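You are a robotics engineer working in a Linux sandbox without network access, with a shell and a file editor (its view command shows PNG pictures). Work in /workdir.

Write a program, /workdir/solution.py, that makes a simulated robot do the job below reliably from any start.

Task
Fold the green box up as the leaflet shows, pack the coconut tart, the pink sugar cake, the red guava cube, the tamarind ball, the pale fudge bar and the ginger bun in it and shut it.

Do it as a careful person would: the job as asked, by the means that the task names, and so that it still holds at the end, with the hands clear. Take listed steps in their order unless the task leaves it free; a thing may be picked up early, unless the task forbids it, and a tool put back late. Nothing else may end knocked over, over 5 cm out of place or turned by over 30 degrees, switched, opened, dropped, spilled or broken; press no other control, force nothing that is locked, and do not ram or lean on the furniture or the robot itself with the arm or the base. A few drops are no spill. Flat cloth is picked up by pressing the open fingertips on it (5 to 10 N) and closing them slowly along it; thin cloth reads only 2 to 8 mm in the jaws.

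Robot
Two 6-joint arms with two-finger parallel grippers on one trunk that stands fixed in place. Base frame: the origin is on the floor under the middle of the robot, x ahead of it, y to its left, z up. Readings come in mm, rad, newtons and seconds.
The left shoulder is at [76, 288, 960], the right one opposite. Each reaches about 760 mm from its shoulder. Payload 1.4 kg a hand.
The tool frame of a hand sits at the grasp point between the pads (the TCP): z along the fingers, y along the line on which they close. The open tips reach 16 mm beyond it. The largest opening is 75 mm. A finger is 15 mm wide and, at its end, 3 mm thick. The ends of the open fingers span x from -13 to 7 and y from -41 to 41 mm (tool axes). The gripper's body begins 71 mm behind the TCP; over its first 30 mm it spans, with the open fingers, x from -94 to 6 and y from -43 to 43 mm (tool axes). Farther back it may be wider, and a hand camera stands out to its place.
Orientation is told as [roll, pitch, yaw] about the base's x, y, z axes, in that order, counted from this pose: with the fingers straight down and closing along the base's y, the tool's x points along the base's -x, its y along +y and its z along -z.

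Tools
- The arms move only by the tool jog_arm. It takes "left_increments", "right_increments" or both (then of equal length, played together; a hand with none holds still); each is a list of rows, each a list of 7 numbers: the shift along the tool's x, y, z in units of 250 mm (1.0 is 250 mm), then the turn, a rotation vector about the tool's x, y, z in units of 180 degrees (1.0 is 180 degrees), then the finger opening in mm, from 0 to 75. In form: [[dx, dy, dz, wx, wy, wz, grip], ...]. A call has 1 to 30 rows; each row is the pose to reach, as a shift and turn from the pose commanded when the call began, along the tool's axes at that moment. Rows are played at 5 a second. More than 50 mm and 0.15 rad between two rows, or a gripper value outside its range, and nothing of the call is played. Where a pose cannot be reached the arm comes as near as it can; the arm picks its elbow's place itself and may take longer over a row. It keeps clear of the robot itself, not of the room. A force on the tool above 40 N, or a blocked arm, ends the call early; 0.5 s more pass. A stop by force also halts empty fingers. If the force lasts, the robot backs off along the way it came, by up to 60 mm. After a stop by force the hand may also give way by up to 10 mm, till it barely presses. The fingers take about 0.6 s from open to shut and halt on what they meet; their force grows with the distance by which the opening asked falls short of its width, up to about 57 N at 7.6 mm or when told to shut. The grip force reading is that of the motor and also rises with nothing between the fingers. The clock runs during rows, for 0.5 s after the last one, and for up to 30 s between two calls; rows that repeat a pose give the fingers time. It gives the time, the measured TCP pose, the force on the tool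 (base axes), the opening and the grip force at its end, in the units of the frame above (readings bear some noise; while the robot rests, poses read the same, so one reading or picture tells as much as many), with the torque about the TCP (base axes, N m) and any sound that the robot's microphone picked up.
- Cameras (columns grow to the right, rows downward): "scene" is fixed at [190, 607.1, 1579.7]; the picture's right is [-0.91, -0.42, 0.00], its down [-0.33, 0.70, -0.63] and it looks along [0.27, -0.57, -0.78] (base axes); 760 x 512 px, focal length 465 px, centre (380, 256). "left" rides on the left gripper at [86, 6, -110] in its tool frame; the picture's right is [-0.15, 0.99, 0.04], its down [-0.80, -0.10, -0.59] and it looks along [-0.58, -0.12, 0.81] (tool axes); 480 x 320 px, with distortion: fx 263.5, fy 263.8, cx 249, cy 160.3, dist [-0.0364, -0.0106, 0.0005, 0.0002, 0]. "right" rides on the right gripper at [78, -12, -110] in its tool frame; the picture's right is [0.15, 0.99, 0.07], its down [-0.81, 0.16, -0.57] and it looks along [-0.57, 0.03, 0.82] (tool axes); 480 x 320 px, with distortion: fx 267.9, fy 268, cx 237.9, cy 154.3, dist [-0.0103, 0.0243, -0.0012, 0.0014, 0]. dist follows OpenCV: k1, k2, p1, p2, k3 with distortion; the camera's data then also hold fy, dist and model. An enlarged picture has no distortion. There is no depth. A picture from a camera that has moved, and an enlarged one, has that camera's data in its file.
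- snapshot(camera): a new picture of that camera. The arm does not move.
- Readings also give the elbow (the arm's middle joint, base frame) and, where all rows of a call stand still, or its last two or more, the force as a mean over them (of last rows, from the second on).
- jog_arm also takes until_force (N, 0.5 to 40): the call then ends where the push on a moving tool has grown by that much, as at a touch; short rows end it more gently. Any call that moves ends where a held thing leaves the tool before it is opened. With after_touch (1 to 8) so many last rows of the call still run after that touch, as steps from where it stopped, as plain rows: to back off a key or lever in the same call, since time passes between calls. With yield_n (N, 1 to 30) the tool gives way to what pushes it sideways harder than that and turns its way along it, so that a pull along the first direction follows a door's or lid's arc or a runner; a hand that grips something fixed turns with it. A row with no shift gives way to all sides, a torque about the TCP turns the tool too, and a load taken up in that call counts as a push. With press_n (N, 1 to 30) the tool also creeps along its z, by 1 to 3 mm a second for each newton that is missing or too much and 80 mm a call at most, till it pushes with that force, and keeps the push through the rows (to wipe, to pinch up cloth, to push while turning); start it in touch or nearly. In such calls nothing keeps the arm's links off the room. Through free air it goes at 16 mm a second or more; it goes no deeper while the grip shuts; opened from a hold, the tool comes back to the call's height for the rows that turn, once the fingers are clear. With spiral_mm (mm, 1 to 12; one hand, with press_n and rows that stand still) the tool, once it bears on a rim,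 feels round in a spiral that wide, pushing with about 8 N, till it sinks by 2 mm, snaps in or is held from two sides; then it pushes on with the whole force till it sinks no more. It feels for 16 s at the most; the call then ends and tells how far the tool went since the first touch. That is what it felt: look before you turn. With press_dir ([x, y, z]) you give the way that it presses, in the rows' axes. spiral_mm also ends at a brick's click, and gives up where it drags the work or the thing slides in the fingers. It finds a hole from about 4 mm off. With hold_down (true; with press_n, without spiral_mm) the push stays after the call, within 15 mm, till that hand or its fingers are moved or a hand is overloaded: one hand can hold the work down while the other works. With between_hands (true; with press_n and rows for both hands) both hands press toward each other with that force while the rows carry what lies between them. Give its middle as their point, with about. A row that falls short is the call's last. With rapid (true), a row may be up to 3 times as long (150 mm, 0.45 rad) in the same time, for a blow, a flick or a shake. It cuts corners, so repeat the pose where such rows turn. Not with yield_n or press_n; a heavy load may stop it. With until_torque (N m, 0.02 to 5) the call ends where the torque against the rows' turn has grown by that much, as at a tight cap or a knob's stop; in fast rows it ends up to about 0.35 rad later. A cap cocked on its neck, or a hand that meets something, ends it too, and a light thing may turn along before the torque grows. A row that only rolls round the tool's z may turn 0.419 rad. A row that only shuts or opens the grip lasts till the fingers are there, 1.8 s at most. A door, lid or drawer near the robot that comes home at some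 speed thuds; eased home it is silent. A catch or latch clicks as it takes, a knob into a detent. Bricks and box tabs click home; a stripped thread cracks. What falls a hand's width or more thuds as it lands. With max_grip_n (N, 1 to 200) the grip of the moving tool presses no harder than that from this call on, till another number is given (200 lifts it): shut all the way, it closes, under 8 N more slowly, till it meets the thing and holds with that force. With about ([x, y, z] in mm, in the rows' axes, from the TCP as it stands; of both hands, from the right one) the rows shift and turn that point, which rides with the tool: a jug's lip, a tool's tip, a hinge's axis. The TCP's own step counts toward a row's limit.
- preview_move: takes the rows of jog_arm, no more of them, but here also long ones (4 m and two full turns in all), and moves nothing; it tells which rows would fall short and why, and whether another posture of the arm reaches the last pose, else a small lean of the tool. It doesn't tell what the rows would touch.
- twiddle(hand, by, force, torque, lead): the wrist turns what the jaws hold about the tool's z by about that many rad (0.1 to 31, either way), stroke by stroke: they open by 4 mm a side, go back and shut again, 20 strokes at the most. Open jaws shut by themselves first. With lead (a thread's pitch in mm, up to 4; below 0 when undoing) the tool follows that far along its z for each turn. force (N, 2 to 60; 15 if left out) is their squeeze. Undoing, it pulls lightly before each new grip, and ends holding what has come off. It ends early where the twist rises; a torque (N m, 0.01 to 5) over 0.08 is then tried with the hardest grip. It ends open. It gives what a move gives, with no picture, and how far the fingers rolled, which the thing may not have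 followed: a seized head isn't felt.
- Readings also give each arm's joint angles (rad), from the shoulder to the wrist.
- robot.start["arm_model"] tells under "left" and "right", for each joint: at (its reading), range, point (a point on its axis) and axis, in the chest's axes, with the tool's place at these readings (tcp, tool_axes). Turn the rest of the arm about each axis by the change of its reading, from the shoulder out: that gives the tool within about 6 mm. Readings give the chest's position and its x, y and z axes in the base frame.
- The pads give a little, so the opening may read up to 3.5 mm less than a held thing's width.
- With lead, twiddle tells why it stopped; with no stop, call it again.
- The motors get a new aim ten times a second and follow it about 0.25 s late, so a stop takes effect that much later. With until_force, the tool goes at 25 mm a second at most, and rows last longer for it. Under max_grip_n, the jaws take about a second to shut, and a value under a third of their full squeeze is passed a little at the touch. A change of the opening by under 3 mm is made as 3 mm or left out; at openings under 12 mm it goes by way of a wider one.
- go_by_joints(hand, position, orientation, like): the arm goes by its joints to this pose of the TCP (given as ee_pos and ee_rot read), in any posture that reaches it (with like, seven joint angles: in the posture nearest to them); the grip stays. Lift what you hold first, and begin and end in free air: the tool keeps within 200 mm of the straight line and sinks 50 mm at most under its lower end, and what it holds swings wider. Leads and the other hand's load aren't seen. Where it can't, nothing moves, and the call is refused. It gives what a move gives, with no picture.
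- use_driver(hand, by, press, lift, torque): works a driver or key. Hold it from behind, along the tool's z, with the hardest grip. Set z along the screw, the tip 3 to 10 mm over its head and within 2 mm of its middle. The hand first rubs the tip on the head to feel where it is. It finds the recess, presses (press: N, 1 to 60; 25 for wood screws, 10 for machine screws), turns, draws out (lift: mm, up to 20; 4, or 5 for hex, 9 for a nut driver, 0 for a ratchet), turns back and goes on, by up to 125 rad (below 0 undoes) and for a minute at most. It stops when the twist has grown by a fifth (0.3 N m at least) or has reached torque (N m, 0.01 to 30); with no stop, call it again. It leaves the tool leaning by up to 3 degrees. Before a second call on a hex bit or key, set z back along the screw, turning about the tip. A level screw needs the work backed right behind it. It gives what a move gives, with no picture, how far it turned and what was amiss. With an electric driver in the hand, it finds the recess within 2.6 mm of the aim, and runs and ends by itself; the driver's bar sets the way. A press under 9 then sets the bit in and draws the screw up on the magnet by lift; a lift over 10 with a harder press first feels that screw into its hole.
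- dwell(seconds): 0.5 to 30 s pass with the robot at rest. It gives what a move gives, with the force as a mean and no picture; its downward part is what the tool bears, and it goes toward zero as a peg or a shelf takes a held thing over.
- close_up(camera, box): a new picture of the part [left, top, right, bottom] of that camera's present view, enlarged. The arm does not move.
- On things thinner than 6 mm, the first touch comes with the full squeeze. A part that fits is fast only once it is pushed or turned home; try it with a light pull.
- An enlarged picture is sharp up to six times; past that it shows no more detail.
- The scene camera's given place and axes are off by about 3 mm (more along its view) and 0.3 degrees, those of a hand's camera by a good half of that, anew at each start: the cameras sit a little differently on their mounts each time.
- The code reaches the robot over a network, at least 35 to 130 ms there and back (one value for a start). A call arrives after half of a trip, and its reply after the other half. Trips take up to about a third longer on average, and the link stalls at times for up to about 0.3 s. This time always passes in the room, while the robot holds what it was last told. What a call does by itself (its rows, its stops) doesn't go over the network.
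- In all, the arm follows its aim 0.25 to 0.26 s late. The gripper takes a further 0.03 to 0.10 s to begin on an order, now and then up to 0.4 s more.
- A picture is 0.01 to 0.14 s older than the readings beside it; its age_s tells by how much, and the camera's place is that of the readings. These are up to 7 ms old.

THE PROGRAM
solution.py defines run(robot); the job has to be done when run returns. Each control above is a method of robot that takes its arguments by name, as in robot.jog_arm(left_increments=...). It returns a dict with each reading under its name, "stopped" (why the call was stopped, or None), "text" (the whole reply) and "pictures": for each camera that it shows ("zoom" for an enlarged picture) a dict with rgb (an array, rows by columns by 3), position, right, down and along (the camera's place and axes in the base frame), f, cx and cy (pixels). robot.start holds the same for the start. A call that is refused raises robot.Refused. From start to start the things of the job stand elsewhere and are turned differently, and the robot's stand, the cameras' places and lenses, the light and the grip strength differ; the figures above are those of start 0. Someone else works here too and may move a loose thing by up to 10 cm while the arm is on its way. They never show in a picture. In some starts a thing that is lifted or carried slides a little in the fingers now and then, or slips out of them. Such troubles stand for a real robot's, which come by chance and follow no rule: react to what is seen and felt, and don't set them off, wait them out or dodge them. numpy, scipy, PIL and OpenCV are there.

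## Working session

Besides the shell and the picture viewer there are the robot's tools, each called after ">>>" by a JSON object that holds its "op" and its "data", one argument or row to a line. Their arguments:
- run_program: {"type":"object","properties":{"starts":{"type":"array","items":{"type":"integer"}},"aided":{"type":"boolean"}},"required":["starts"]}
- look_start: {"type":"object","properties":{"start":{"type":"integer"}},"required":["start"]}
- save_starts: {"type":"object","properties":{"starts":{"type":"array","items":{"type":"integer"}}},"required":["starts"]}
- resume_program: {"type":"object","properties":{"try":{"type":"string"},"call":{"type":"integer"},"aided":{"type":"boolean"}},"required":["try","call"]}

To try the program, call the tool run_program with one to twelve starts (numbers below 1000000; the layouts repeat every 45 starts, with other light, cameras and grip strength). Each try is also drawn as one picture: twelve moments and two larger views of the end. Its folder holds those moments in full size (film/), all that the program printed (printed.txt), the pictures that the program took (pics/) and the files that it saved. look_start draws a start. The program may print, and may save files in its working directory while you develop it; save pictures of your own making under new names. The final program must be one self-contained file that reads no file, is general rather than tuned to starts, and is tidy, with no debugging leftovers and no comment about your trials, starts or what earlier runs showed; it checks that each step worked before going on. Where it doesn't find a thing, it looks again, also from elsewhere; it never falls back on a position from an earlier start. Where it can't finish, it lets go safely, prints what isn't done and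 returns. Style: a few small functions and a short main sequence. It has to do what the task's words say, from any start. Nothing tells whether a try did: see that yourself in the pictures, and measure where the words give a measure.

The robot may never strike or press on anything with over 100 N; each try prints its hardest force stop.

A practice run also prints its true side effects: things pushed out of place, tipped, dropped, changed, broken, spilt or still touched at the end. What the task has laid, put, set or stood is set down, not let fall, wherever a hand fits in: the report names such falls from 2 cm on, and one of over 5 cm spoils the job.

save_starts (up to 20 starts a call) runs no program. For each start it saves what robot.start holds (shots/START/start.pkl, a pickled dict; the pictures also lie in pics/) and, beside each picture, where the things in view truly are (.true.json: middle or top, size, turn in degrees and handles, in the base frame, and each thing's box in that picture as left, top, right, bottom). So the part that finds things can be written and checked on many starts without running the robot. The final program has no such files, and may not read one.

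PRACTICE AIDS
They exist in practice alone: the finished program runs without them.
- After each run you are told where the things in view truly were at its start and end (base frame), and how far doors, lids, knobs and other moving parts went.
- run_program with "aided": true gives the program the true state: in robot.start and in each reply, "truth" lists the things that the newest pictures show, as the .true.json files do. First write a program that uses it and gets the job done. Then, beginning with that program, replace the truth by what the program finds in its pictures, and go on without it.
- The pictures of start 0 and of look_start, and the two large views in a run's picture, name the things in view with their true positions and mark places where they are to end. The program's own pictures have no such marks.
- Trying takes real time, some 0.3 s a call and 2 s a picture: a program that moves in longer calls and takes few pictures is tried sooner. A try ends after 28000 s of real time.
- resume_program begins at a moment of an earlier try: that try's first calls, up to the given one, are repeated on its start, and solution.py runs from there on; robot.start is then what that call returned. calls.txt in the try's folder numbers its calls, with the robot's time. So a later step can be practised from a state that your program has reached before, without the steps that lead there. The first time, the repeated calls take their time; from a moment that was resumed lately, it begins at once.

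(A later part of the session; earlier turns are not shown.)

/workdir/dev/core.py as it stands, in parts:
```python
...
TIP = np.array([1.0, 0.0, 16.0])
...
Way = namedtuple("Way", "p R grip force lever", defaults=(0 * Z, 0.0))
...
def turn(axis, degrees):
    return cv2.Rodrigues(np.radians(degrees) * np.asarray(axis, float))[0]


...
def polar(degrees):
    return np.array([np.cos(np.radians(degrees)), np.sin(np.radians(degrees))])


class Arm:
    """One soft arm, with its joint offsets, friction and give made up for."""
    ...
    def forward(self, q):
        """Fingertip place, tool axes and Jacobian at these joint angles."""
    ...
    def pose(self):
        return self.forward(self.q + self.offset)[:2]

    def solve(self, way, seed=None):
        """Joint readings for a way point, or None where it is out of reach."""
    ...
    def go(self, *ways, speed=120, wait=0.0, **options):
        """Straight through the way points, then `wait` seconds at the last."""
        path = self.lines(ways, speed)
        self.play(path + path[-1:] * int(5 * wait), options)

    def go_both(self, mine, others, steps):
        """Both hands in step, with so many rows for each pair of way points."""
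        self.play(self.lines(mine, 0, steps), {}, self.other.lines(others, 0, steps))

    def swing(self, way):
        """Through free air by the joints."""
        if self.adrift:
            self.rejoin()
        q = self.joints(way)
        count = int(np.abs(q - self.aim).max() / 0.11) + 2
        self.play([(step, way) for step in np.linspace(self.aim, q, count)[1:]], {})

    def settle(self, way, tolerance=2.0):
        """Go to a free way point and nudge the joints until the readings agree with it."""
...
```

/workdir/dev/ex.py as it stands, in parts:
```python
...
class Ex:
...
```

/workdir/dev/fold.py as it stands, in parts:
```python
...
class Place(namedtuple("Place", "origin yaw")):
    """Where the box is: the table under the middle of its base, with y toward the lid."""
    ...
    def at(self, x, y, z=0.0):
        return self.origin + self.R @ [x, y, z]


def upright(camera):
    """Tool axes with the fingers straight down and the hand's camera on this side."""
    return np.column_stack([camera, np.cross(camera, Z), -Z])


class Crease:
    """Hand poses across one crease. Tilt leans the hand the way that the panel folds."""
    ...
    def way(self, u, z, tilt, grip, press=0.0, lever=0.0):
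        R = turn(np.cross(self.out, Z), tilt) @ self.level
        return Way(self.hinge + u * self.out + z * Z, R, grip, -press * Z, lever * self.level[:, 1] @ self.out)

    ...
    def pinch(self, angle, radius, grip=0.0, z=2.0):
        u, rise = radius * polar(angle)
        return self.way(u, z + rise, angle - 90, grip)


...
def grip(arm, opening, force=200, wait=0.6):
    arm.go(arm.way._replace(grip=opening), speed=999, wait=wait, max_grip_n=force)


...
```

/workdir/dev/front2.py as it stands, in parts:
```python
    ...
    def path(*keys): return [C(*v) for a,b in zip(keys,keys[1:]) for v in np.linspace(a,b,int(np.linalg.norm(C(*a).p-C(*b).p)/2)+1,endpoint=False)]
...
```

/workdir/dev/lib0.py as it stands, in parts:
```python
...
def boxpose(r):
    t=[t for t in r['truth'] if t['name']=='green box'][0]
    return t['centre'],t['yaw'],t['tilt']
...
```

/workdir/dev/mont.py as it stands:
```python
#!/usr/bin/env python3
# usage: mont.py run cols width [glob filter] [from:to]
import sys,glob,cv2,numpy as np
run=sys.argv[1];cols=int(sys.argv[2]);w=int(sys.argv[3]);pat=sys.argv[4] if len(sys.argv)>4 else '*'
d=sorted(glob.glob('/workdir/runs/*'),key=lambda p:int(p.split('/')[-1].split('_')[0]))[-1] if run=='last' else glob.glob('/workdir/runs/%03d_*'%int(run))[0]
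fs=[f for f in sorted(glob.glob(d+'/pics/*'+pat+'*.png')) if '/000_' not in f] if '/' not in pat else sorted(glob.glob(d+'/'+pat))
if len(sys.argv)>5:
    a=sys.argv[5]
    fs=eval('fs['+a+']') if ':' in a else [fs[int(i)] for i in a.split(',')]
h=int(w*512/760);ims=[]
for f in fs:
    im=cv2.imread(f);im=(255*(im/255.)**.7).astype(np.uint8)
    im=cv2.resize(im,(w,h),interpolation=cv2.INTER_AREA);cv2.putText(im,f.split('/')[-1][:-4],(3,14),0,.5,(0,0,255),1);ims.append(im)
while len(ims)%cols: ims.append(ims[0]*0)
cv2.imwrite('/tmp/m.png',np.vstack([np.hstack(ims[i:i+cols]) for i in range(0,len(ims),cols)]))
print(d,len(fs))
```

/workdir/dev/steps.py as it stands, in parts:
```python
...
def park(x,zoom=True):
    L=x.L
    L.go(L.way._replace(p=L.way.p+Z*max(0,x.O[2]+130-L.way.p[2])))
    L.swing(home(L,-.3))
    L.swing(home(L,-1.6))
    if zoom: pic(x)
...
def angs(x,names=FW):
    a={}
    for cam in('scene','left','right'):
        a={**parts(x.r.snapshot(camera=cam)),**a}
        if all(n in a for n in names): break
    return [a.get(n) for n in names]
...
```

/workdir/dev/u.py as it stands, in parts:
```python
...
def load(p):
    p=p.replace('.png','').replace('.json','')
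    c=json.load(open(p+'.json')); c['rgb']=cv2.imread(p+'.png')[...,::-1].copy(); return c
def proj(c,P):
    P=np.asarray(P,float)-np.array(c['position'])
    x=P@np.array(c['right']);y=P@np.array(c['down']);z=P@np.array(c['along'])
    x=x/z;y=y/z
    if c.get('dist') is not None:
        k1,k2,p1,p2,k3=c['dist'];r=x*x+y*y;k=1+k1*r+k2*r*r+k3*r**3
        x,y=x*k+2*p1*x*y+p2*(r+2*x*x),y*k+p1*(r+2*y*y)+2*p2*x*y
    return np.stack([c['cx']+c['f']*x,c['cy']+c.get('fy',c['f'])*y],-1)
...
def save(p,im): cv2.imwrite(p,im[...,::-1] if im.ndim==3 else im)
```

>>> {"op": "resume_program", "data": {
  "try": "090_start0",
  "call": 959,
  "aided": true
}}

```text
start 0: the program ran to its end; ended at 1435 s after 80 calls; force stops 0; side effects: none; picture: runs/091_start0/film.png
truly, at the start (base frame, mm): green box middle [428.0, 93.0, 738.0], turned 19.0 degrees; coconut tart middle [664.0, -187.0, 751.0], turned -24.0 degrees; green box inside top [427.0, 95.0, 739.0], turned 19.0 degrees; pink sugar cake middle [620.0, -255.0, 752.0], turned -53.0 degrees; red guava cube middle [514.0, -202.0, 752.0], turned 165.0 degrees; tamarind ball middle [566.0, -325.0, 753.0], turned 88.0 degrees; pale fudge bar middle [590.0, -146.0, 750.0], turned -166.0 degrees; ginger bun middle [499.0, -278.0, 752.0], turned 173.0 degrees; green box left side middle [307.0, 51.0, 738.0], turned to 0.0 degrees (shut 90.0, open 0.0); green box left back ear middle [273.0, 149.0, 738.0], turned to 0.0 degrees (shut 90.0, open 0.0); green box left front ear middle [341.0, -48.0, 738.0], turned to 0.0 degrees (shut 90.0, open 0.0); green box back wall middle [394.0, 191.0, 738.0], turned to -0.0 degrees (shut 90.0, open 0.0); green box front wall middle [462.0, -4.0, 738.0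], turned to -0.0 degrees (shut 90.0, open 0.0); green box wall top middle [470.0, -28.0, 738.0], turned to -0.0 degrees (shut 90.0, open 0.0); green box left lid wing middle [249.0, 248.0, 738.0], turned to 0.0 degrees (shut 90.0, open 0.0); green box inner wall middle [478.0, -51.0, 738.0], turned to 0.0 degrees (shut 90.0, open 0.0)
truly, at the end (base frame, mm): green box middle [471.0, 191.0, 738.0], turned 88.0 degrees; coconut tart middle [664.0, -187.0, 751.0], turned -24.0 degrees; pink sugar cake middle [599.0, -251.0, 757.0], turned -143.0 degrees; red guava cube middle [465.0, 276.0, 751.0], turned -76.0 degrees; pale fudge bar middle [504.0, 253.0, 749.0], turned -40.0 degrees; green box left back ear middle [414.0, 89.0, 759.0], turned to 172.0 degrees (shut 90.0, open 0.0); green box left lid wing middle [408.0, 92.0, 793.0], turned to 92.9 degrees (shut 90.0, open 0.0); green box left side middle [468.0, 84.0, 760.0], turned to 88.6 degrees (shut 90.0, open 0.0); green box back wall middle [368.0, 195.0, 741.0], turned to 7.1 degrees (shut 90.0, open 0.0); green box lid middle [397.0, 194.0, 801.0], turned to 123.7 degrees (shut 90.0, open 0.0); green box lid flap middle [458.0, 192.0, 846.0], turned to 98.3 degrees (shut 90.0, open 0.0); green box inner wall middle [546.0, 189.0, 761.0], turned to 97.8 degrees (shut 90.0, open 0.0); green box wall top middle [550.0, 189.0, 781.0], turned to 81.1 degrees (shut 90.0, open 0.0); green box front wall middle [553.0, 189.0, 760.0], turned to 89.4 degrees (shut 90.0, open 0.0); green box right lid wing middle [415.0, 294.0, 793.0], turned to 92.9 degrees (shut 90.0, open 0.0); green box right back ear middle [421.0, 297.0, 759.0], turned to 172.0 degrees (shut 90.0, open 0.0)
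truly, parts that move: green box left side turns from 90 (shut) to 0 (open) degrees: 0 at the start, 0 to 89.3 on the way, 88.6 at the end; green box left back ear turns from 90 (shut) to 0 (open) degrees: 0 at the start, 0 to 172 on the way, 172 at the end; green box left front ear turns from 90 (shut) to 0 (open) degrees: 0 at the start, 0 to 0 on the way, 0 at the end; green box back wall turns from 90 (shut) to 0 (open) degrees: -0 at the start, -0 to 48.1 on the way, 7.1 at the end; green box front wall turns from 90 (shut) to 0 (open) degrees: -0 at the start, -0 to 89.4 on the way, 89.4 at the end; green box wall top turns from 90 (shut) to 0 (open) degrees: -0 at the start, -0 to 81.1 on the way, 81.1 at the end; green box left lid wing turns from 90 (shut) to 0 (open) degrees: 0 at the start, 0 to 98.3 on the way, 92.9 at the end; green box inner wall turns from 90 (shut) to 0 (open) degrees: 0 at the start, 0 to 97.9 on the way, 97.8 at the end
Place(origin=array([423. , 205. , 736.3]), yaw=84.0) 48.0 25.7
[-5. -4.  9.] [4. 7. 4.] 28.7 [46.8, 25.3, 98.1, 93.2] [427. 202.] 82.0 1
[-7. -2.  7.] [ 7. -1.  5.] 36 [26.2, 49.3, 94.8, 97.6] [488. 202.] 85.0 0
[-9. -2.  5.] [ 7. -2.  6.] 40 [None, 87.1, 91.7, 96.6] [502. 200.] 86.0 0
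[ -5. -14.  13.] [ 12. -15.  14.] 59 [-0.0, 104.1, 91.0, 93.6] [497. 201.] 85.0 0
[  2. -11.   4.] [11.  0. -0.] 62 [-0.0, 108.7, 90.2, 92.8] [496. 200.] 85.0 0
[-11.  13.  -7.] [-6.  7. -1.] 86 [0.4, 128.0, 93.0, 93.9] [470. 195.] 89.0 0
off [7.1, 123.7, 92.9, 92.9] [471. 191.] 88.0 0
end [7.1, 123.7, 92.9, 92.9] [471. 191.] 88.0 0
```

```bash
cd /workdir && ls runs/091_start0/pics | grep png | wc -l; python3 dev/mont.py last 4 480 'film/*'
```

```text
46
/workdir/runs/091_start0 12
```

View /tmp/m.png

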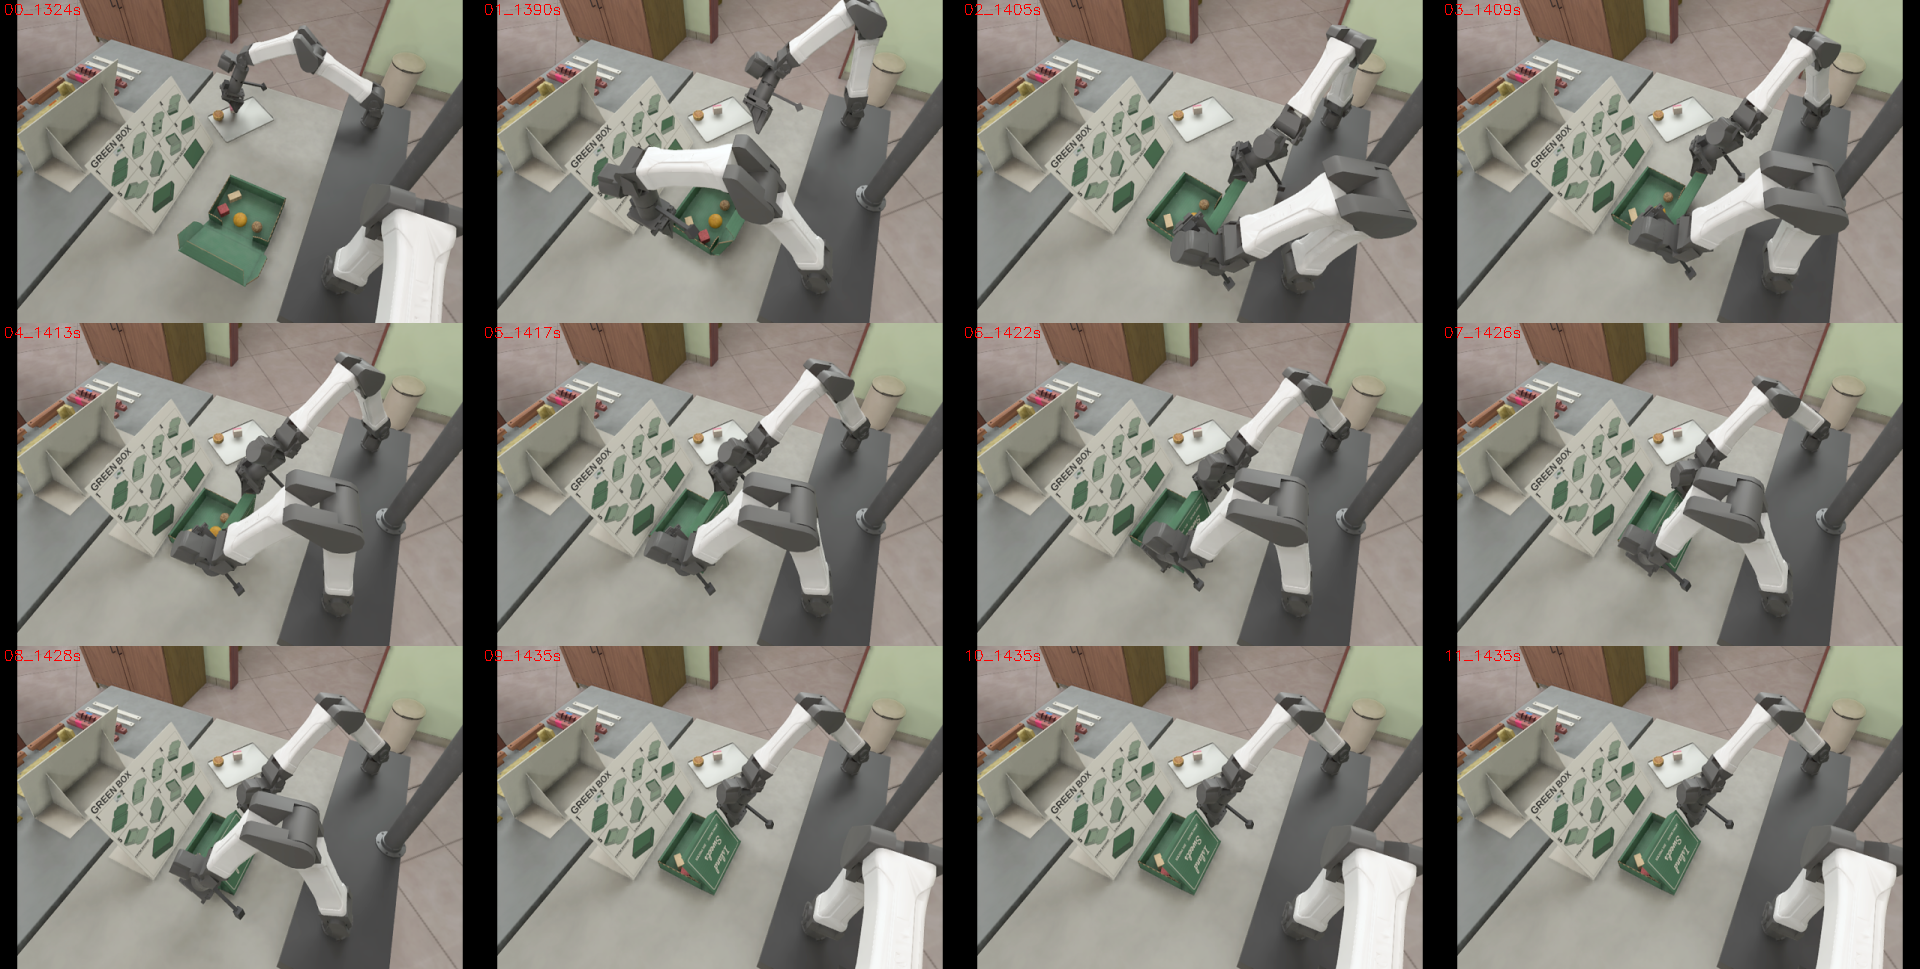

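```bash
cd /workdir && cat > dev/r4.py <<'EOF'
import sys;sys.path.insert(0,'/workdir/dev')
from fold import *
import pickle
class Rb: start=pickle.load(open('/workdir/shots/0/start.pkl','rb'))
L,R=Arm(Rb,'left'),Arm(Rb,'right')
print(L.range)
def T(P,side,b,l,lam,s=90,tau=21,out=0):
    y,z=[81.5,1.5]+43.5*polar(b)+s*polar(b+l)+38*polar(b+l+90)
    return Way(P.at(side*(101+out),y,z),P.R@turn(X,-lam)@turn(Y,tau*side)@upright(Y),0)
for cx,cy in((400,195),(425,205)):
  for yaw in(50,60,70,85):
    P=Place(np.array([cx,cy,736.3]),yaw);o=[]
    for a,sd in((L,1),(R,-1)):
        f=lambda *k,**kw:[lam for lam in range(-50,111,5) if a.solve(T(P,sd,*k,lam,**kw)) is not None] or [999]
        o+=[a.name,max(f(48,26,out=30)),min(f(88,62)),min(f(90,88,tau=6,out=10))]
    print(cx,cy,yaw,*o)
EOF
python3 dev/r4.py
```

```text
[[-2.58309  3.01942]
 [-1.53589  2.05949]
 [ 0.03491  3.05433]
 [-1.53589  1.53589]
 [ 0.03491  3.10669]
 [-2.05949  2.05949]]
400 195 50 left 70 0 -15 right 45 -50 -50
400 195 60 left 80 -5 -15 right 70 -50 -40
400 195 70 left 85 -10 -20 right 90 -40 -20
400 195 85 left 70 -20 -25 right 85 -15 0
425 205 50 left 75 5 -10 right 55 -50 -50
425 205 60 left 80 0 -10 right 80 -50 -25
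425 205 70 left 85 -5 -15 right 90 -30 -10
425 205 85 left 75 -15 -20 right 85 -5 5
```

```bash
cd /workdir && cat > solution.py <<'EOF'
import sys,os
sys.path.insert(0,'/workdir/dev')
from steps import *
LID=('back wall','lid','left lid wing','right lid wing')
def run(robot):
    x=Ex(robot);L,R=x.L,x.R;P=x.look()
    def st(t):
        Q=x.look();print(t,angs(x,LID),Q.origin[:2].round(),Q.yaw,boxpose(robot.snapshot(camera='scene'))[2])
    b0,l0=[v or d for v,d in zip(angs(x,LID[:2]),(48,26))];print(P,b0,l0)
    def T(side,b,l,out=0,f=0,dn=0,tau=21):
        y,z=[81.5,1.5]+43.5*polar(b)+95*polar(b+l)+38*polar(b+l+90)
        lam=np.interp(b+l,[74,150,175],[64,-8,-10] if side>0 else [74,2,9])
        return Way(P.at(side*(101+out+(21-tau)*.75),y,z),P.R@turn(X,-lam)@turn(Y,tau*side)@upright(Y),0,P.R@[-side*f,0,-dn])
    for a,sd in((L,1),(R,-1)):
        a.swing(T(sd,b0,l0,70));a.settle(T(sd,b0,l0,38),3)
    keys=[(b0,l0,28,0,0,21),(b0+3,l0+3,0,8,0,21),(72,40,0,8,0,21),(88,50,0,8,.5,21),(90,62,0,8,1,21),(90,64,0,8,1,6),(90,86,0,8,2,6)]
    fix=np.zeros((2,3))
    for i,(a,b) in enumerate(zip(keys,keys[1:])):
        for k in np.linspace(a,b,5)[1:]:
            ws=[T(sd,*k) for sd in(1,-1)]
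            L.go_both(*([w._replace(p=w.p+P.R@f)] for w,f in zip(ws,fix)),3)
            e=np.array([P.R.T@(w.p-h.pose()[0]) for w,h in zip(ws,(L,R))]);e0=e.round()
            e[:,0]=e[:,0].mean()
            if i<2: e[:,2]-=e[:,2].mean()
            fix+=.6*e
        print(*-e0,end=' ');st(b[1]);[robot.snapshot(camera=h) for h in('left','right')]
        if e0[0,0]-e0[1,0]>45: break
    L.go_both(*([h.way._replace(force=0*Z,p=h.pose()[0]+o*sd*P.R@X) for o in(0,30)] for h,sd in((L,1),(R,-1))),4);st('off')
    park(x);st('end')
EOF
python3 dev/dry.py 423 205 84 2>&1 | tail -2
```

```text
    raise Trouble(f"the {self.name} hand cannot reach {np.round(way.p)}")
core.Trouble: the right hand cannot reach [432.  93. 789.]
```

```bash
cd /workdir && sed -i 's/\[74,2,9\]/[78,7,12]/' solution.py && python3 dev/dry.py 423 205 84 2>&1 | tail -2
```

```text
    raise Trouble(f"the {self.name} hand cannot reach {np.round(way.p)}")
core.Trouble: the left hand cannot reach [454. 345. 866.]
```

```bash
cd /workdir && sed -i "s/    park(x);st('end')/    L.go(T(1,90,86,50,tau=6)._replace(R=T(1,60,60).R));park(x);st('end')/" solution.py && python3 dev/dry.py 423 205 84 2>&1 | tail -2
```

```text
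end [None, None, None, None] [423. 205.] 84.0 0
{'w': (268, 'run:21', [47.0, -189.0, 46.0], [-1.0, 0.1, -0.1], 112), 'z': (54, 'run:15', [-80.0, -235.0, 136.0], [-0.2, 0.0, -1.0], 112), 'b': (159, 'run:21', [47.0, -189.0, 46.0], [-1.0, 0.1, -0.1], 112)}
```

>>> {"op": "resume_program", "data": {
  "try": "090_start0",
  "call": 959,
  "aided": true
}}

```text
start 0: the program crashed; ended at 1401 s after 11 calls; force stops 0; side effects: none; picture: runs/092_start0/film.png
truly, at the start (base frame, mm): green box middle [428.0, 93.0, 738.0], turned 19.0 degrees; coconut tart middle [664.0, -187.0, 751.0], turned -24.0 degrees; green box inside top [427.0, 95.0, 739.0], turned 19.0 degrees; pink sugar cake middle [620.0, -255.0, 752.0], turned -53.0 degrees; red guava cube middle [514.0, -202.0, 752.0], turned 165.0 degrees; tamarind ball middle [566.0, -325.0, 753.0], turned 88.0 degrees; pale fudge bar middle [590.0, -146.0, 750.0], turned -166.0 degrees; ginger bun middle [499.0, -278.0, 752.0], turned 173.0 degrees; green box left side middle [307.0, 51.0, 738.0], turned to 0.0 degrees (shut 90.0, open 0.0); green box left back ear middle [273.0, 149.0, 738.0], turned to 0.0 degrees (shut 90.0, open 0.0); green box left front ear middle [341.0, -48.0, 738.0], turned to 0.0 degrees (shut 90.0, open 0.0); green box back wall middle [394.0, 191.0, 738.0], turned to -0.0 degrees (shut 90.0, open 0.0); green box front wall middle [462.0, -4.0, 738.0], turned to -0.0 degrees (shut 90.0, open 0.0); green box wall top middle [470.0, -28.0, 738.0], turned to -0.0 degrees (shut 90.0, open 0.0); green box left lid wing middle [249.0, 248.0, 738.0], turned to 0.0 degrees (shut 90.0, open 0.0); green box inner wall middle [478.0, -51.0, 738.0], turned to 0.0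 degrees (shut 90.0, open 0.0)
truly, at the end (base frame, mm): green box middle [423.0, 205.0, 738.0], turned 84.0 degrees; coconut tart middle [664.0, -187.0, 751.0], turned -24.0 degrees; green box inside top [421.0, 205.0, 739.0], turned 84.0 degrees; pink sugar cake middle [599.0, -251.0, 757.0], turned -143.0 degrees; red guava cube middle [395.0, 283.0, 751.0], turned -42.0 degrees; tamarind ball middle [378.0, 156.0, 752.0], turned -122.0 degrees; pale fudge bar middle [456.0, 265.0, 749.0], turned -45.0 degrees; ginger bun middle [385.0, 218.0, 751.0], turned -51.0 degrees; green box left lid wing middle [291.0, 104.0, 850.0], turned to 49.7 degrees (shut 90.0, open 0.0); green box right back ear middle [352.0, 294.0, 759.0], turned to 89.2 degrees (shut 90.0, open 0.0); green box left back ear middle [336.0, 130.0, 760.0], turned to 88.4 degrees (shut 90.0, open 0.0); green box lid middle [291.0, 217.0, 843.0], turned to 25.7 degrees (shut 90.0, open 0.0); green box lid flap middle [287.0, 218.0, 919.0], turned to 98.3 degrees (shut 90.0, open 0.0); green box left side middle [412.0, 98.0, 760.0], turned to 89.3 degrees (shut 90.0, open 0.0); green box right side middle [433.0, 311.0, 760.0], turned to 89.9 degrees (shut 90.0, open 0.0); green box back wall middle [327.0, 214.0, 754.0], turned to 48.0 degrees (shut 90.0, open 0.0)
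truly, parts that move: green box left side turns from 90 (shut) to 0 (open) degrees: 0 at the start, 0 to 89.3 on the way, 89.3 at the end; green box left back ear turns from 90 (shut) to 0 (open) degrees: 0 at the start, 0 to 88.4 on the way, 88.4 at the end; green box left front ear turns from 90 (shut) to 0 (open) degrees: 0 at the start, 0 to 0 on the way, 0 at the end; green box back wall turns from 90 (shut) to 0 (open) degrees: -0 at the start, -0 to 48 on the way, 48 at the end; green box front wall turns from 90 (shut) to 0 (open) degrees: -0 at the start, -0 to -0 on the way, -0 at the end; green box wall top turns from 90 (shut) to 0 (open) degrees: -0 at the start, -0 to 81.1 on the way, 81.1 at the end; green box left lid wing turns from 90 (shut) to 0 (open) degrees: 0 at the start, 0 to 49.7 on the way, 49.7 at the end; green box inner wall turns from 90 (shut) to 0 (open) degrees: 0 at the start, 0 to 0 on the way, 0 at the end
Place(origin=array([423. , 205. , 736.3]), yaw=84.0) 48 25.7
Traceback (most recent call last):
  File "solution.py", line 15, in run
    a.swing(T(sd,b0,l0,70));a.settle(T(sd,b0,l0,38),3)
    ~~~~~~~^^^^^^^^^^^^^^^^
  File "/workdir/dev/core.py", line 127, in swing
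    self.play([(step, way) for step in np.linspace(self.aim, q, count)[1:]], {})
    ~~~~~~~~~^^^^^^^^^^^^^^^^^^^^^^^^^^^^^^^^^^^^^^^^^^^^^^^^^^^^^^^^^^^^^^^^^^^
  File "/workdir/dev/ex.py", line 11, in play
    try: _play(s,*a)
         ~~~~~^^^^^^
  File "/workdir/dev/core.py", line 183, in play
    raise Trouble(reply["stopped"] or [l for l in reply["text"].split("\n") if "out of reach" in l][0])
core.Trouble: right hand out of reach, approached as far as the arm can: row 15 (row 15: the arm would meet the robot's body; short by 8.0 mm and 0.035 rad)
```

```bash
cd /workdir && cat > /tmp/a.py <<'EOF'
import sys;sys.path.insert(0,'/workdir/dev')
from u import *
import pickle
st=pickle.load(open('/workdir/shots/0/start.pkl','rb'))
print(np.array(st['arm_model']['left']['point']))
c=load('/workdir/shots/0/pics/000_scene.png');im=cv2.resize(c['rgb'],None,fx=2,fy=2)
for z,col in((893,(255,0,0)),(736,(0,0,255))):
  for x in(100,150,200):
    uv=proj(c,[[x,y,z] for y in range(-500,700,50)])*2
    for u in uv: cv2.circle(im,tuple(u.astype(int)),2,col,-1)
for y in(300,-300):
  for z in(960,893,850,800): cv2.circle(im,tuple((proj(c,[60,y,z])*2).astype(int)),3,(255,255,0),-1)
save('/tmp/m.png',im)
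EOF
python3 /tmp/a.py
```

```text
[[ 60.  300.  -40.9]
 [ 76.  288.    0. ]
 [ 76.  288.    0. ]
 [165.9 220.8 239. ]
 [367.7  70.  228.1]
 [399.9  45.9 154.5]
 [368.8  69.7 118.8]]
```

View /tmp/m.png

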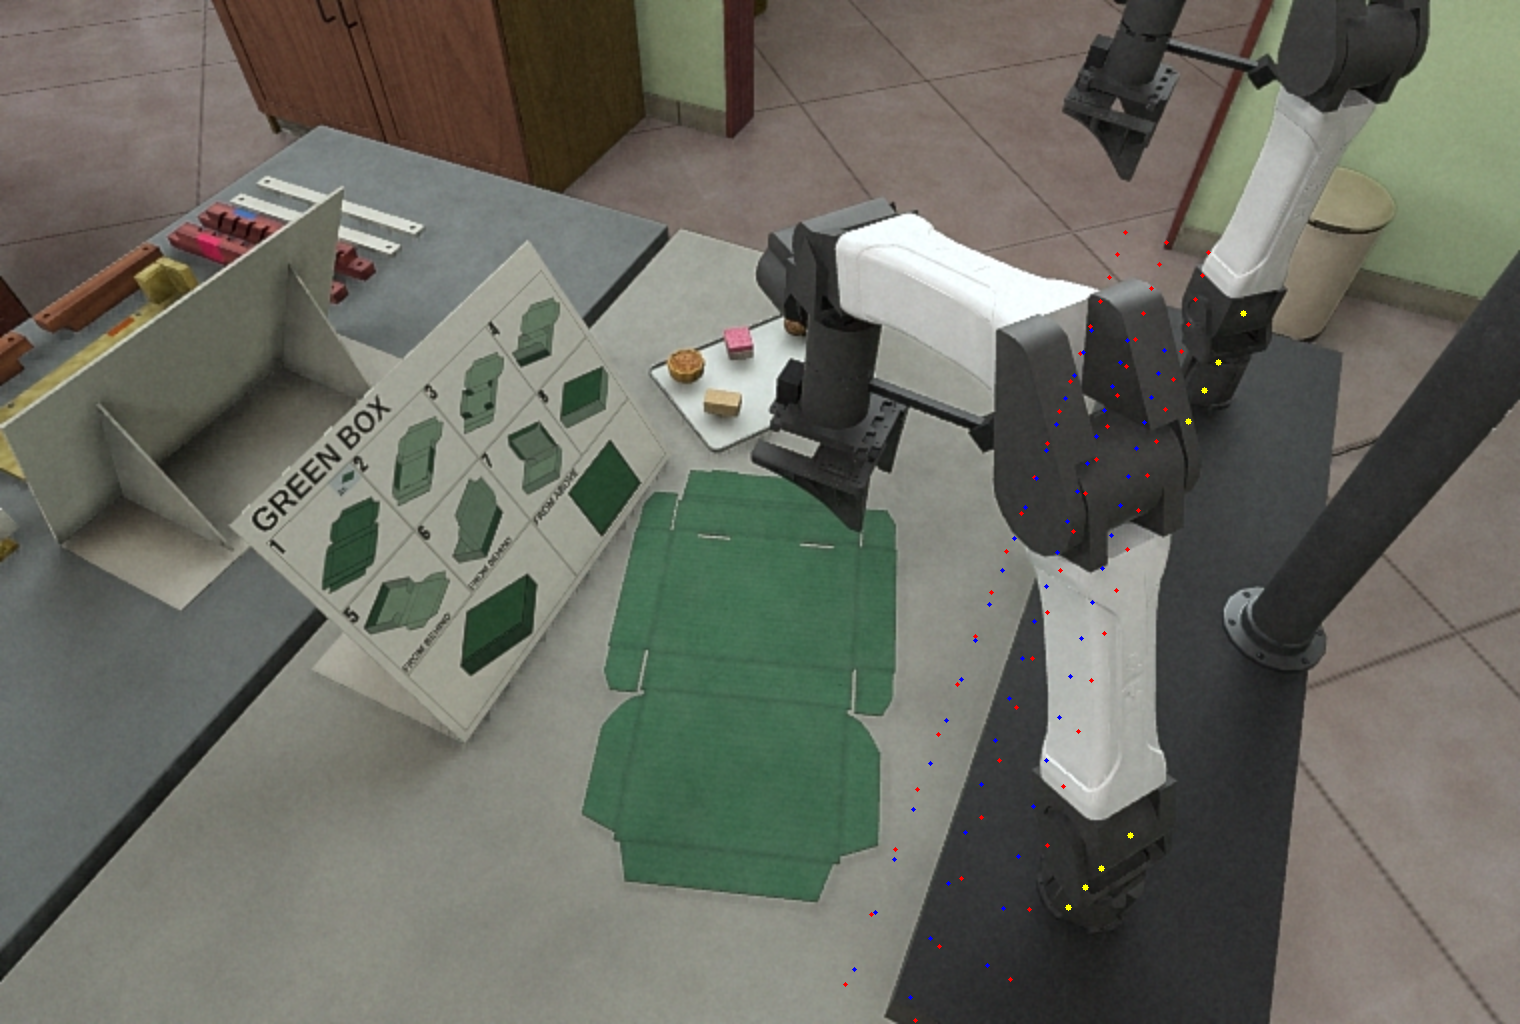

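```bash
cd /workdir && tail -n 3 runs/092_start0/calls.txt | cut -c1-200; cat > dev/r5.py <<'EOF'
import sys;sys.path.insert(0,'/workdir/dev')
from fold import *
import ex
import pickle,glob,os
f=max(glob.glob('/workdir/states/*'),key=os.path.getmtime);A,_=pickle.load(open(f,'rb'));R=A['right']
p,M,_=R.forward(R.q);print('cam at stop',p+M@([78,-12,-110]-TIP),p)
L=A['left']
def T(P,side,b,l,lam,s=95,tau=21,out=0,cam=1):
    y,z=[81.5,1.5]+43.5*polar(b)+s*polar(b+l)+38*polar(b+l+90)
    return Way(P.at(side*(101+out),y,z),P.R@turn(X,-lam)@turn(Y,tau*side)@upright(cam*Y),0)
def cam(a,w):
    q=a.solve(w)
    if q is None: return None
    p,M,_=a.forward(q);return (p+M@([82,0,-110]-TIP)).round()
P=Place(np.array([423,205,736.3]),84)
for o in(70,38,0): print(o,cam(R,T(P,-1,48,26,78,out=o)),cam(L,T(P,1,48,26,64,out=o)),cam(R,T(P,-1,48,26,50,85,out=o)),cam(L,T(P,1,48,26,50,85,out=o)))
for cx,cy in((425,205),(445,205)):
  for yaw in(50,60,70,80):
    P=Place(np.array([cx,cy,736.3]),yaw);o=[]
    for a,sd,c in((L,1,1),(R,-1,-1)):
        f=lambda *k,**kw:[lam for lam in range(-50,111,5) if a.solve(T(P,sd,*k,lam,cam=c,**kw)) is not None] or [999]
        mm=lambda v:(min(v),max(v))
        o+=[a.name,mm(f(48,26,out=30)),mm(f(88,62)),mm(f(90,88,tau=6,out=10))]
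    print(cx,cy,yaw,*o)
EOF
python3 dev/r5.py
```

```text
968 1396.2 s jog_arm
969 1397.2 s jog_arm
970 1400.7 s jog_arm
cam at stop [202.  -15.8 819.9] [336.6  36.5 853.2]
70 [177.   8. 814.] [208. 448. 852.] [168.   6. 876.] [209. 447. 878.]
38 [180.  39. 814.] [204. 416. 852.] [172.  38. 876.] [206. 416. 878.]
0 [185.  76. 814.] [200. 378. 852.] [176.  75. 876.] [202. 378. 878.]
425 205 50 left (10, 75) (10, 85) (-5, 80) right (-50, 40) (-50, 80) (-50, 35)
425 205 60 left (0, 80) (0, 85) (-10, 75) right (-50, 75) (-50, 70) (-40, 55)
425 205 70 left (-10, 85) (-5, 80) (-15, 70) right (-50, 75) (-35, 40) (-20, 75)
425 205 80 left (-15, 85) (-10, 75) (-15, 65) right (-30, 45) (999, 999) (999, 999)
445 205 50 left (15, 75) (15, 85) (0, 85) right (-50, 35) (-50, 80) (-50, 30)
445 205 60 left (5, 85) (5, 85) (-5, 80) right (-50, 75) (-50, 65) (-35, 70)
445 205 70 left (-5, 85) (0, 80) (-10, 75) right (-50, 70) (-30, 30) (-15, 70)
445 205 80 left (-15, 85) (-5, 75) (-10, 70) right (-20, 35) (999, 999) (999, 999)
```

```bash
cd /workdir && cat > solution.py <<'EOF'
import sys,os
sys.path.insert(0,'/workdir/dev')
from steps import *
LID=('back wall','lid','left lid wing','right lid wing')
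def run(robot):
    x=Ex(robot);L,R=x.L,x.R;P=x.look()
    def st(t):
        Q=x.look();print(t,angs(x,LID),Q.origin[:2].round(),Q.yaw,boxpose(robot.snapshot(camera='scene'))[2])
    Q=Place(np.array([425,205,P.origin[2]]),62)
    if P.yaw>70:
        side=lambda P:Crease(P,(106.5,-10),X,Y)
        c=side(P);L.swing(c.pinch(100,140,36));L.settle(c.pinch(90,55,36),3);L.go(c.pinch(90,27,36));grip(L,0)
        L.go(*(side(Place(P.origin+t*(Q.origin-P.origin),P.yaw+t*(Q.yaw-P.yaw))).pinch(90,28) for t in(.25,.5,.75,1)),speed=70);L.settle(L.way,3)
        grip(L,36);L.go(side(Q).pinch(90,70,36),L.way._replace(p=Q.at(160,20,120),grip=0))
    P=x.look() if robot.start['t'] else Q
    b0,l0=[v or d for v,d in zip(angs(x,LID[:2]),(48,26))];print(P,b0,l0)
    def T(side,b,l,out=0,f=0,dn=0,tau=21):
        y,z=[81.5,1.5]+43.5*polar(b)+100*polar(b+l)+38*polar(b+l+90)
        lam=np.interp(b+l,[74,150,175],[74,3,0] if side>0 else [64,-10,-15])
        return Way(P.at(side*(101+out+(21-tau)*.75),y,z),P.R@turn(X,-lam)@turn(Y,tau*side)@upright(side*Y),0,P.R@[-side*f,0,-dn])
    for a,sd in((L,1),(R,-1)):
        a.swing(T(sd,b0,l0,70));a.settle(T(sd,b0,l0,38),3)
    keys=[(b0,l0,28,0,0,21),(b0+3,l0+3,0,8,0,21),(72,40,0,8,0,21),(88,50,0,8,.5,21),(90,62,0,8,1,21),(90,64,0,8,1,6),(90,86,0,8,2,6)]
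    fix=np.zeros((2,3))
    for i,(a,b) in enumerate(zip(keys,keys[1:])):
        for k in np.linspace(a,b,5)[1:]:
            ws=[T(sd,*k) for sd in(1,-1)]
            L.go_both(*([w._replace(p=w.p+P.R@f)] for w,f in zip(ws,fix)),3)
            e=np.array([P.R.T@(w.p-h.pose()[0]) for w,h in zip(ws,(L,R))]);e0=e.round()
            e[:,0]=e[:,0].mean()
            if i<2: e[:,2]-=e[:,2].mean()
            fix+=.6*e
        print(*-e0,end=' ');st(b[1]);[robot.snapshot(camera=h) for h in('left','right')]
        if e0[0,0]-e0[1,0]>45: break
    L.go_both(*([h.way._replace(force=0*Z,p=h.pose()[0]+o*sd*P.R@X) for o in(0,20)] for h,sd in((L,1),(R,-1))),4);st('off')
    L.go(T(1,90,86,40,tau=6)._replace(R=T(1,60,60).R));park(x);st('end')
EOF
python3 dev/dry.py 423 205 84 2>&1 | tail -2
```

```text
end [None, None, None, None] [423. 205.] 84.0 0
{'w': (266, 'run:28', [6.0, -184.0, 14.0], [0.9, -0.5, -0.3], 76), 'z': (47, 'run:36', [130.0, 50.0, 14.0], [-0.8, 0.4, -0.5], 72), 'b': (160, 'run:28', [9.0, -186.0, 34.0], [0.9, -0.5, -0.2], 76)}
```

>>> {"op": "resume_program", "data": {
  "try": "090_start0",
  "call": 959,
  "aided": true
}}

```text
start 0: the program crashed; ended at 1417 s after 18 calls; force stops 0; side effects: none; picture: runs/093_start0/film.png
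truly, at the start (base frame, mm): green box middle [428.0, 93.0, 738.0], turned 19.0 degrees; coconut tart middle [664.0, -187.0, 751.0], turned -24.0 degrees; green box inside top [427.0, 95.0, 739.0], turned 19.0 degrees; pink sugar cake middle [620.0, -255.0, 752.0], turned -53.0 degrees; red guava cube middle [514.0, -202.0, 752.0], turned 165.0 degrees; tamarind ball middle [566.0, -325.0, 753.0], turned 88.0 degrees; pale fudge bar middle [590.0, -146.0, 750.0], turned -166.0 degrees; ginger bun middle [499.0, -278.0, 752.0], turned 173.0 degrees; green box left side middle [307.0, 51.0, 738.0], turned to 0.0 degrees (shut 90.0, open 0.0); green box left back ear middle [273.0, 149.0, 738.0], turned to 0.0 degrees (shut 90.0, open 0.0); green box left front ear middle [341.0, -48.0, 738.0], turned to 0.0 degrees (shut 90.0, open 0.0); green box back wall middle [394.0, 191.0, 738.0], turned to -0.0 degrees (shut 90.0, open 0.0); green box front wall middle [462.0, -4.0, 738.0], turned to -0.0 degrees (shut 90.0, open 0.0); green box wall top middle [470.0, -28.0, 738.0], turned to -0.0 degrees (shut 90.0, open 0.0); green box left lid wing middle [249.0, 248.0, 738.0], turned to 0.0 degrees (shut 90.0, open 0.0); green box inner wall middle [478.0, -51.0, 738.0], turned to 0.0 degrees (shut 90.0, open 0.0)
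truly, at the end (base frame, mm): green box middle [426.0, 207.0, 738.0], turned 63.0 degrees; coconut tart middle [664.0, -187.0, 751.0], turned -24.0 degrees; green box inside top [425.0, 207.0, 739.0], turned 63.0 degrees; pink sugar cake middle [599.0, -251.0, 757.0], turned -143.0 degrees; red guava cube middle [429.0, 290.0, 751.0], turned -64.0 degrees; tamarind ball middle [367.0, 178.0, 752.0], turned -143.0 degrees; pale fudge bar middle [480.0, 251.0, 749.0], turned -67.0 degrees; ginger bun middle [396.0, 233.0, 751.0], turned -72.0 degrees; green box right lid wing middle [370.0, 362.0, 850.0], turned to 50.3 degrees (shut 90.0, open 0.0); green box left lid wing middle [267.0, 162.0, 850.0], turned to 49.7 degrees (shut 90.0, open 0.0); green box left side middle [378.0, 112.0, 760.0], turned to 89.3 degrees (shut 90.0, open 0.0); green box right back ear middle [394.0, 316.0, 759.0], turned to 89.1 degrees (shut 90.0, open 0.0); green box lid flap middle [304.0, 269.0, 919.0], turned to 98.3 degrees (shut 90.0, open 0.0); green box lid middle [308.0, 267.0, 843.0], turned to 25.7 degrees (shut 90.0, open 0.0); green box left back ear middle [318.0, 169.0, 760.0], turned to 88.4 degrees (shut 90.0, open 0.0); green box right side middle [475.0, 302.0, 760.0], turned to 89.7 degrees (shut 90.0, open 0.0)
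truly, parts that move: green box left side turns from 90 (shut) to 0 (open) degrees: 0 at the start, 0 to 89.3 on the way, 89.3 at the end; green box left back ear turns from 90 (shut) to 0 (open) degrees: 0 at the start, 0 to 88.4 on the way, 88.4 at the end; green box left front ear turns from 90 (shut) to 0 (open) degrees: 0 at the start, 0 to 0 on the way, 0 at the end; green box back wall turns from 90 (shut) to 0 (open) degrees: -0 at the start, -0 to 48 on the way, 47.8 at the end; green box front wall turns from 90 (shut) to 0 (open) degrees: -0 at the start, -0 to 89.4 on the way, 89.4 at the end; green box wall top turns from 90 (shut) to 0 (open) degrees: -0 at the start, -0 to 81.1 on the way, 81.1 at the end; green box left lid wing turns from 90 (shut) to 0 (open) degrees: 0 at the start, 0 to 49.7 on the way, 49.7 at the end; green box inner wall turns from 90 (shut) to 0 (open) degrees: 0 at the start, 0 to 97.9 on the way, 97.9 at the end
Place(origin=array([426. , 207. , 736.3]), yaw=63.0) 47.8 25.7
Traceback (most recent call last):
  File "solution.py", line 22, in run
    a.swing(T(sd,b0,l0,70));a.settle(T(sd,b0,l0,38),3)
    ~~~~~~~^^^^^^^^^^^^^^^^
  File "/workdir/dev/core.py", line 127, in swing
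    self.play([(step, way) for step in np.linspace(self.aim, q, count)[1:]], {})
    ~~~~~~~~~^^^^^^^^^^^^^^^^^^^^^^^^^^^^^^^^^^^^^^^^^^^^^^^^^^^^^^^^^^^^^^^^^^^
  File "/workdir/dev/ex.py", line 11, in play
    try: _play(s,*a)
         ~~~~~^^^^^^
  File "/workdir/dev/core.py", line 183, in play
    raise Trouble(reply["stopped"] or [l for l in reply["text"].split("\n") if "out of reach" in l][0])
core.Trouble: right hand out of reach, approached as far as the arm can: row 3 (row 3: the arm would meet the robot's body; short by 5.0 mm and 0.035 rad)
```

```bash
cd /workdir && tail -n 12 runs/093_start0/calls.txt | cut -c1-200; cat > /tmp/a.py <<'EOF'
import sys;sys.path.insert(0,'/workdir/dev')
from fold import *
import ex
import pickle,glob,os
f=max(glob.glob('/workdir/states/*'),key=os.path.getmtime);A,_=pickle.load(open(f,'rb'));R=A['right']
p,M,_=R.forward(R.q);print('cam at stop',p+M@([78,-12,-110]-TIP),p,'wrist',p+M@([-44,0,-166]-TIP),R.q.round(2).tolist())
EOF
python3 /tmp/a.py; python3 dev/mont.py last 2 900 'film/*' 8,11
```

```text
966 1397.6 s jog_arm
967 1398.8 s jog_arm
968 1399.7 s jog_arm
969 1401.0 s jog_arm
970 1402.8 s jog_arm
971 1402.8 s snapshot
972 1402.9 s snapshot
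973 1406.2 s jog_arm
974 1407.7 s jog_arm
975 1408.7 s jog_arm
976 1415.3 s jog_arm
977 1416.5 s jog_arm
cam at stop [255.6  33.7 986.6] [311.8  42.6 849.8] wrist [155.6 105.8 932.1] [1.34, 0.8, 1.59, 0.79, 2.47, -1.06]
/workdir/runs/093_start0 2
```

View /tmp/m.png

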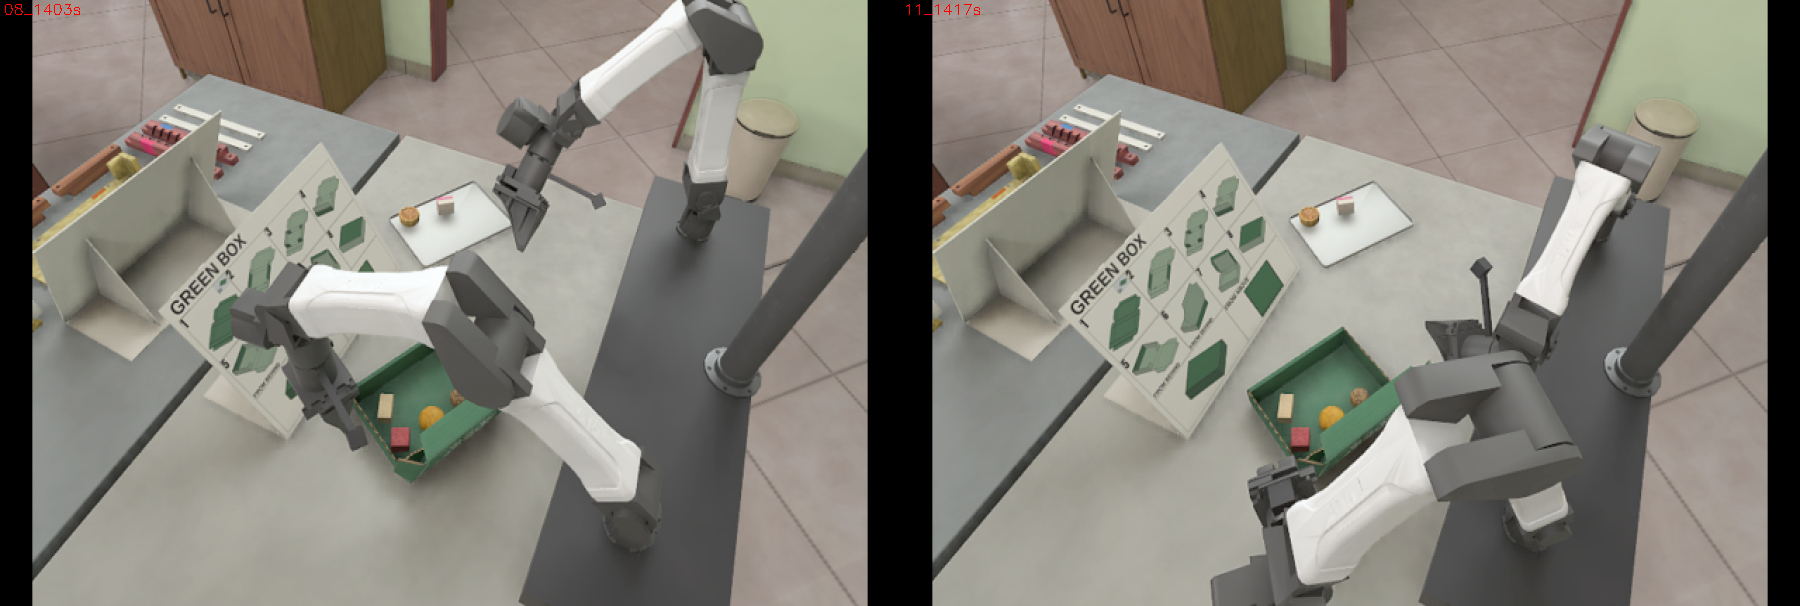

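```bash
cd /workdir && sed -i 's/\[64,-10,-15\]/[40,-34,-25]/' solution.py && python3 dev/dry.py 426 207 63 2>&1 | tail -2
```

```text
end [None, None, None, None] [426. 207.] 63.0 0
{'w': (263, 'run:28', [6.0, -184.0, 14.0], [0.8, -0.4, -0.4], 76), 'z': (47, 'run:36', [130.0, 50.0, 14.0], [-0.8, 0.4, -0.5], 72), 'b': (162, 'run:28', [9.0, -186.0, 55.0], [0.7, -0.4, -0.5], 5)}
```

>>> {"op": "resume_program", "data": {
  "try": "093_start0",
  "call": 970,
  "aided": true
}}

```text
start 0: the program crashed; ended at 1418 s after 9 calls; force stops 0; side effects: none; picture: runs/094_start0/film.png
truly, at the start (base frame, mm): green box middle [428.0, 93.0, 738.0], turned 19.0 degrees; coconut tart middle [664.0, -187.0, 751.0], turned -24.0 degrees; green box inside top [427.0, 95.0, 739.0], turned 19.0 degrees; pink sugar cake middle [620.0, -255.0, 752.0], turned -53.0 degrees; red guava cube middle [514.0, -202.0, 752.0], turned 165.0 degrees; tamarind ball middle [566.0, -325.0, 753.0], turned 88.0 degrees; pale fudge bar middle [590.0, -146.0, 750.0], turned -166.0 degrees; ginger bun middle [499.0, -278.0, 752.0], turned 173.0 degrees; green box left side middle [307.0, 51.0, 738.0], turned to 0.0 degrees (shut 90.0, open 0.0); green box left back ear middle [273.0, 149.0, 738.0], turned to 0.0 degrees (shut 90.0, open 0.0); green box left front ear middle [341.0, -48.0, 738.0], turned to 0.0 degrees (shut 90.0, open 0.0); green box back wall middle [394.0, 191.0, 738.0], turned to -0.0 degrees (shut 90.0, open 0.0); green box front wall middle [462.0, -4.0, 738.0], turned to -0.0 degrees (shut 90.0, open 0.0); green box wall top middle [470.0, -28.0, 738.0], turned to -0.0 degrees (shut 90.0, open 0.0); green box left lid wing middle [249.0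, 248.0, 738.0], turned to 0.0 degrees (shut 90.0, open 0.0); green box inner wall middle [478.0, -51.0, 738.0], turned to 0.0 degrees (shut 90.0, open 0.0)
truly, at the end (base frame, mm): green box middle [426.0, 207.0, 738.0], turned 63.0 degrees; coconut tart middle [664.0, -187.0, 751.0], turned -24.0 degrees; green box inside top [425.0, 207.0, 739.0], turned 63.0 degrees; pink sugar cake middle [599.0, -251.0, 757.0], turned -143.0 degrees; red guava cube middle [429.0, 290.0, 751.0], turned -64.0 degrees; tamarind ball middle [367.0, 178.0, 752.0], turned -143.0 degrees; pale fudge bar middle [480.0, 251.0, 749.0], turned -67.0 degrees; ginger bun middle [396.0, 233.0, 751.0], turned -72.0 degrees; green box right lid wing middle [370.0, 362.0, 850.0], turned to 50.3 degrees (shut 90.0, open 0.0); green box left lid wing middle [267.0, 162.0, 850.0], turned to 49.7 degrees (shut 90.0, open 0.0); green box right back ear middle [394.0, 316.0, 759.0], turned to 89.1 degrees (shut 90.0, open 0.0); green box lid flap middle [304.0, 269.0, 919.0], turned to 98.3 degrees (shut 90.0, open 0.0); green box lid middle [308.0, 267.0, 843.0], turned to 25.7 degrees (shut 90.0, open 0.0); green box left back ear middle [318.0, 169.0, 760.0], turned to 88.4 degrees (shut 90.0, open 0.0); green box left side middle [378.0, 112.0, 760.0], turned to 89.3 degrees (shut 90.0, open 0.0); green box right side middle [475.0, 302.0, 760.0], turned to 89.7 degrees (shut 90.0, open 0.0)
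truly, parts that move: green box left side turns from 90 (shut) to 0 (open) degrees: 0 at the start, 0 to 89.3 on the way, 89.3 at the end; green box left back ear turns from 90 (shut) to 0 (open) degrees: 0 at the start, 0 to 88.4 on the way, 88.4 at the end; green box left front ear turns from 90 (shut) to 0 (open) degrees: 0 at the start, 0 to 0 on the way, 0 at the end; green box back wall turns from 90 (shut) to 0 (open) degrees: -0 at the start, -0 to 48 on the way, 47.8 at the end; green box front wall turns from 90 (shut) to 0 (open) degrees: -0 at the start, -0 to 89.4 on the way, 89.4 at the end; green box wall top turns from 90 (shut) to 0 (open) degrees: -0 at the start, -0 to 81.1 on the way, 81.1 at the end; green box left lid wing turns from 90 (shut) to 0 (open) degrees: 0 at the start, 0 to 49.7 on the way, 49.7 at the end; green box inner wall turns from 90 (shut) to 0 (open) degrees: 0 at the start, 0 to 97.9 on the way, 97.9 at the end
Place(origin=array([426. , 207. , 736.3]), yaw=63.0) 47.8 25.7
Traceback (most recent call last):
  File "solution.py", line 22, in run
    a.swing(T(sd,b0,l0,70));a.settle(T(sd,b0,l0,38),3)
    ~~~~~~~^^^^^^^^^^^^^^^^
  File "/workdir/dev/core.py", line 127, in swing
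    self.play([(step, way) for step in np.linspace(self.aim, q, count)[1:]], {})
    ~~~~~~~~~^^^^^^^^^^^^^^^^^^^^^^^^^^^^^^^^^^^^^^^^^^^^^^^^^^^^^^^^^^^^^^^^^^^
  File "/workdir/dev/ex.py", line 11, in play
    try: _play(s,*a)
         ~~~~~^^^^^^
  File "/workdir/dev/core.py", line 183, in play
    raise Trouble(reply["stopped"] or [l for l in reply["text"].split("\n") if "out of reach" in l][0])
core.Trouble: right hand out of reach, approached as far as the arm can: row 8 (row 8: the arm would meet the robot's body; short by 7.0 mm and 0.052 rad)
```

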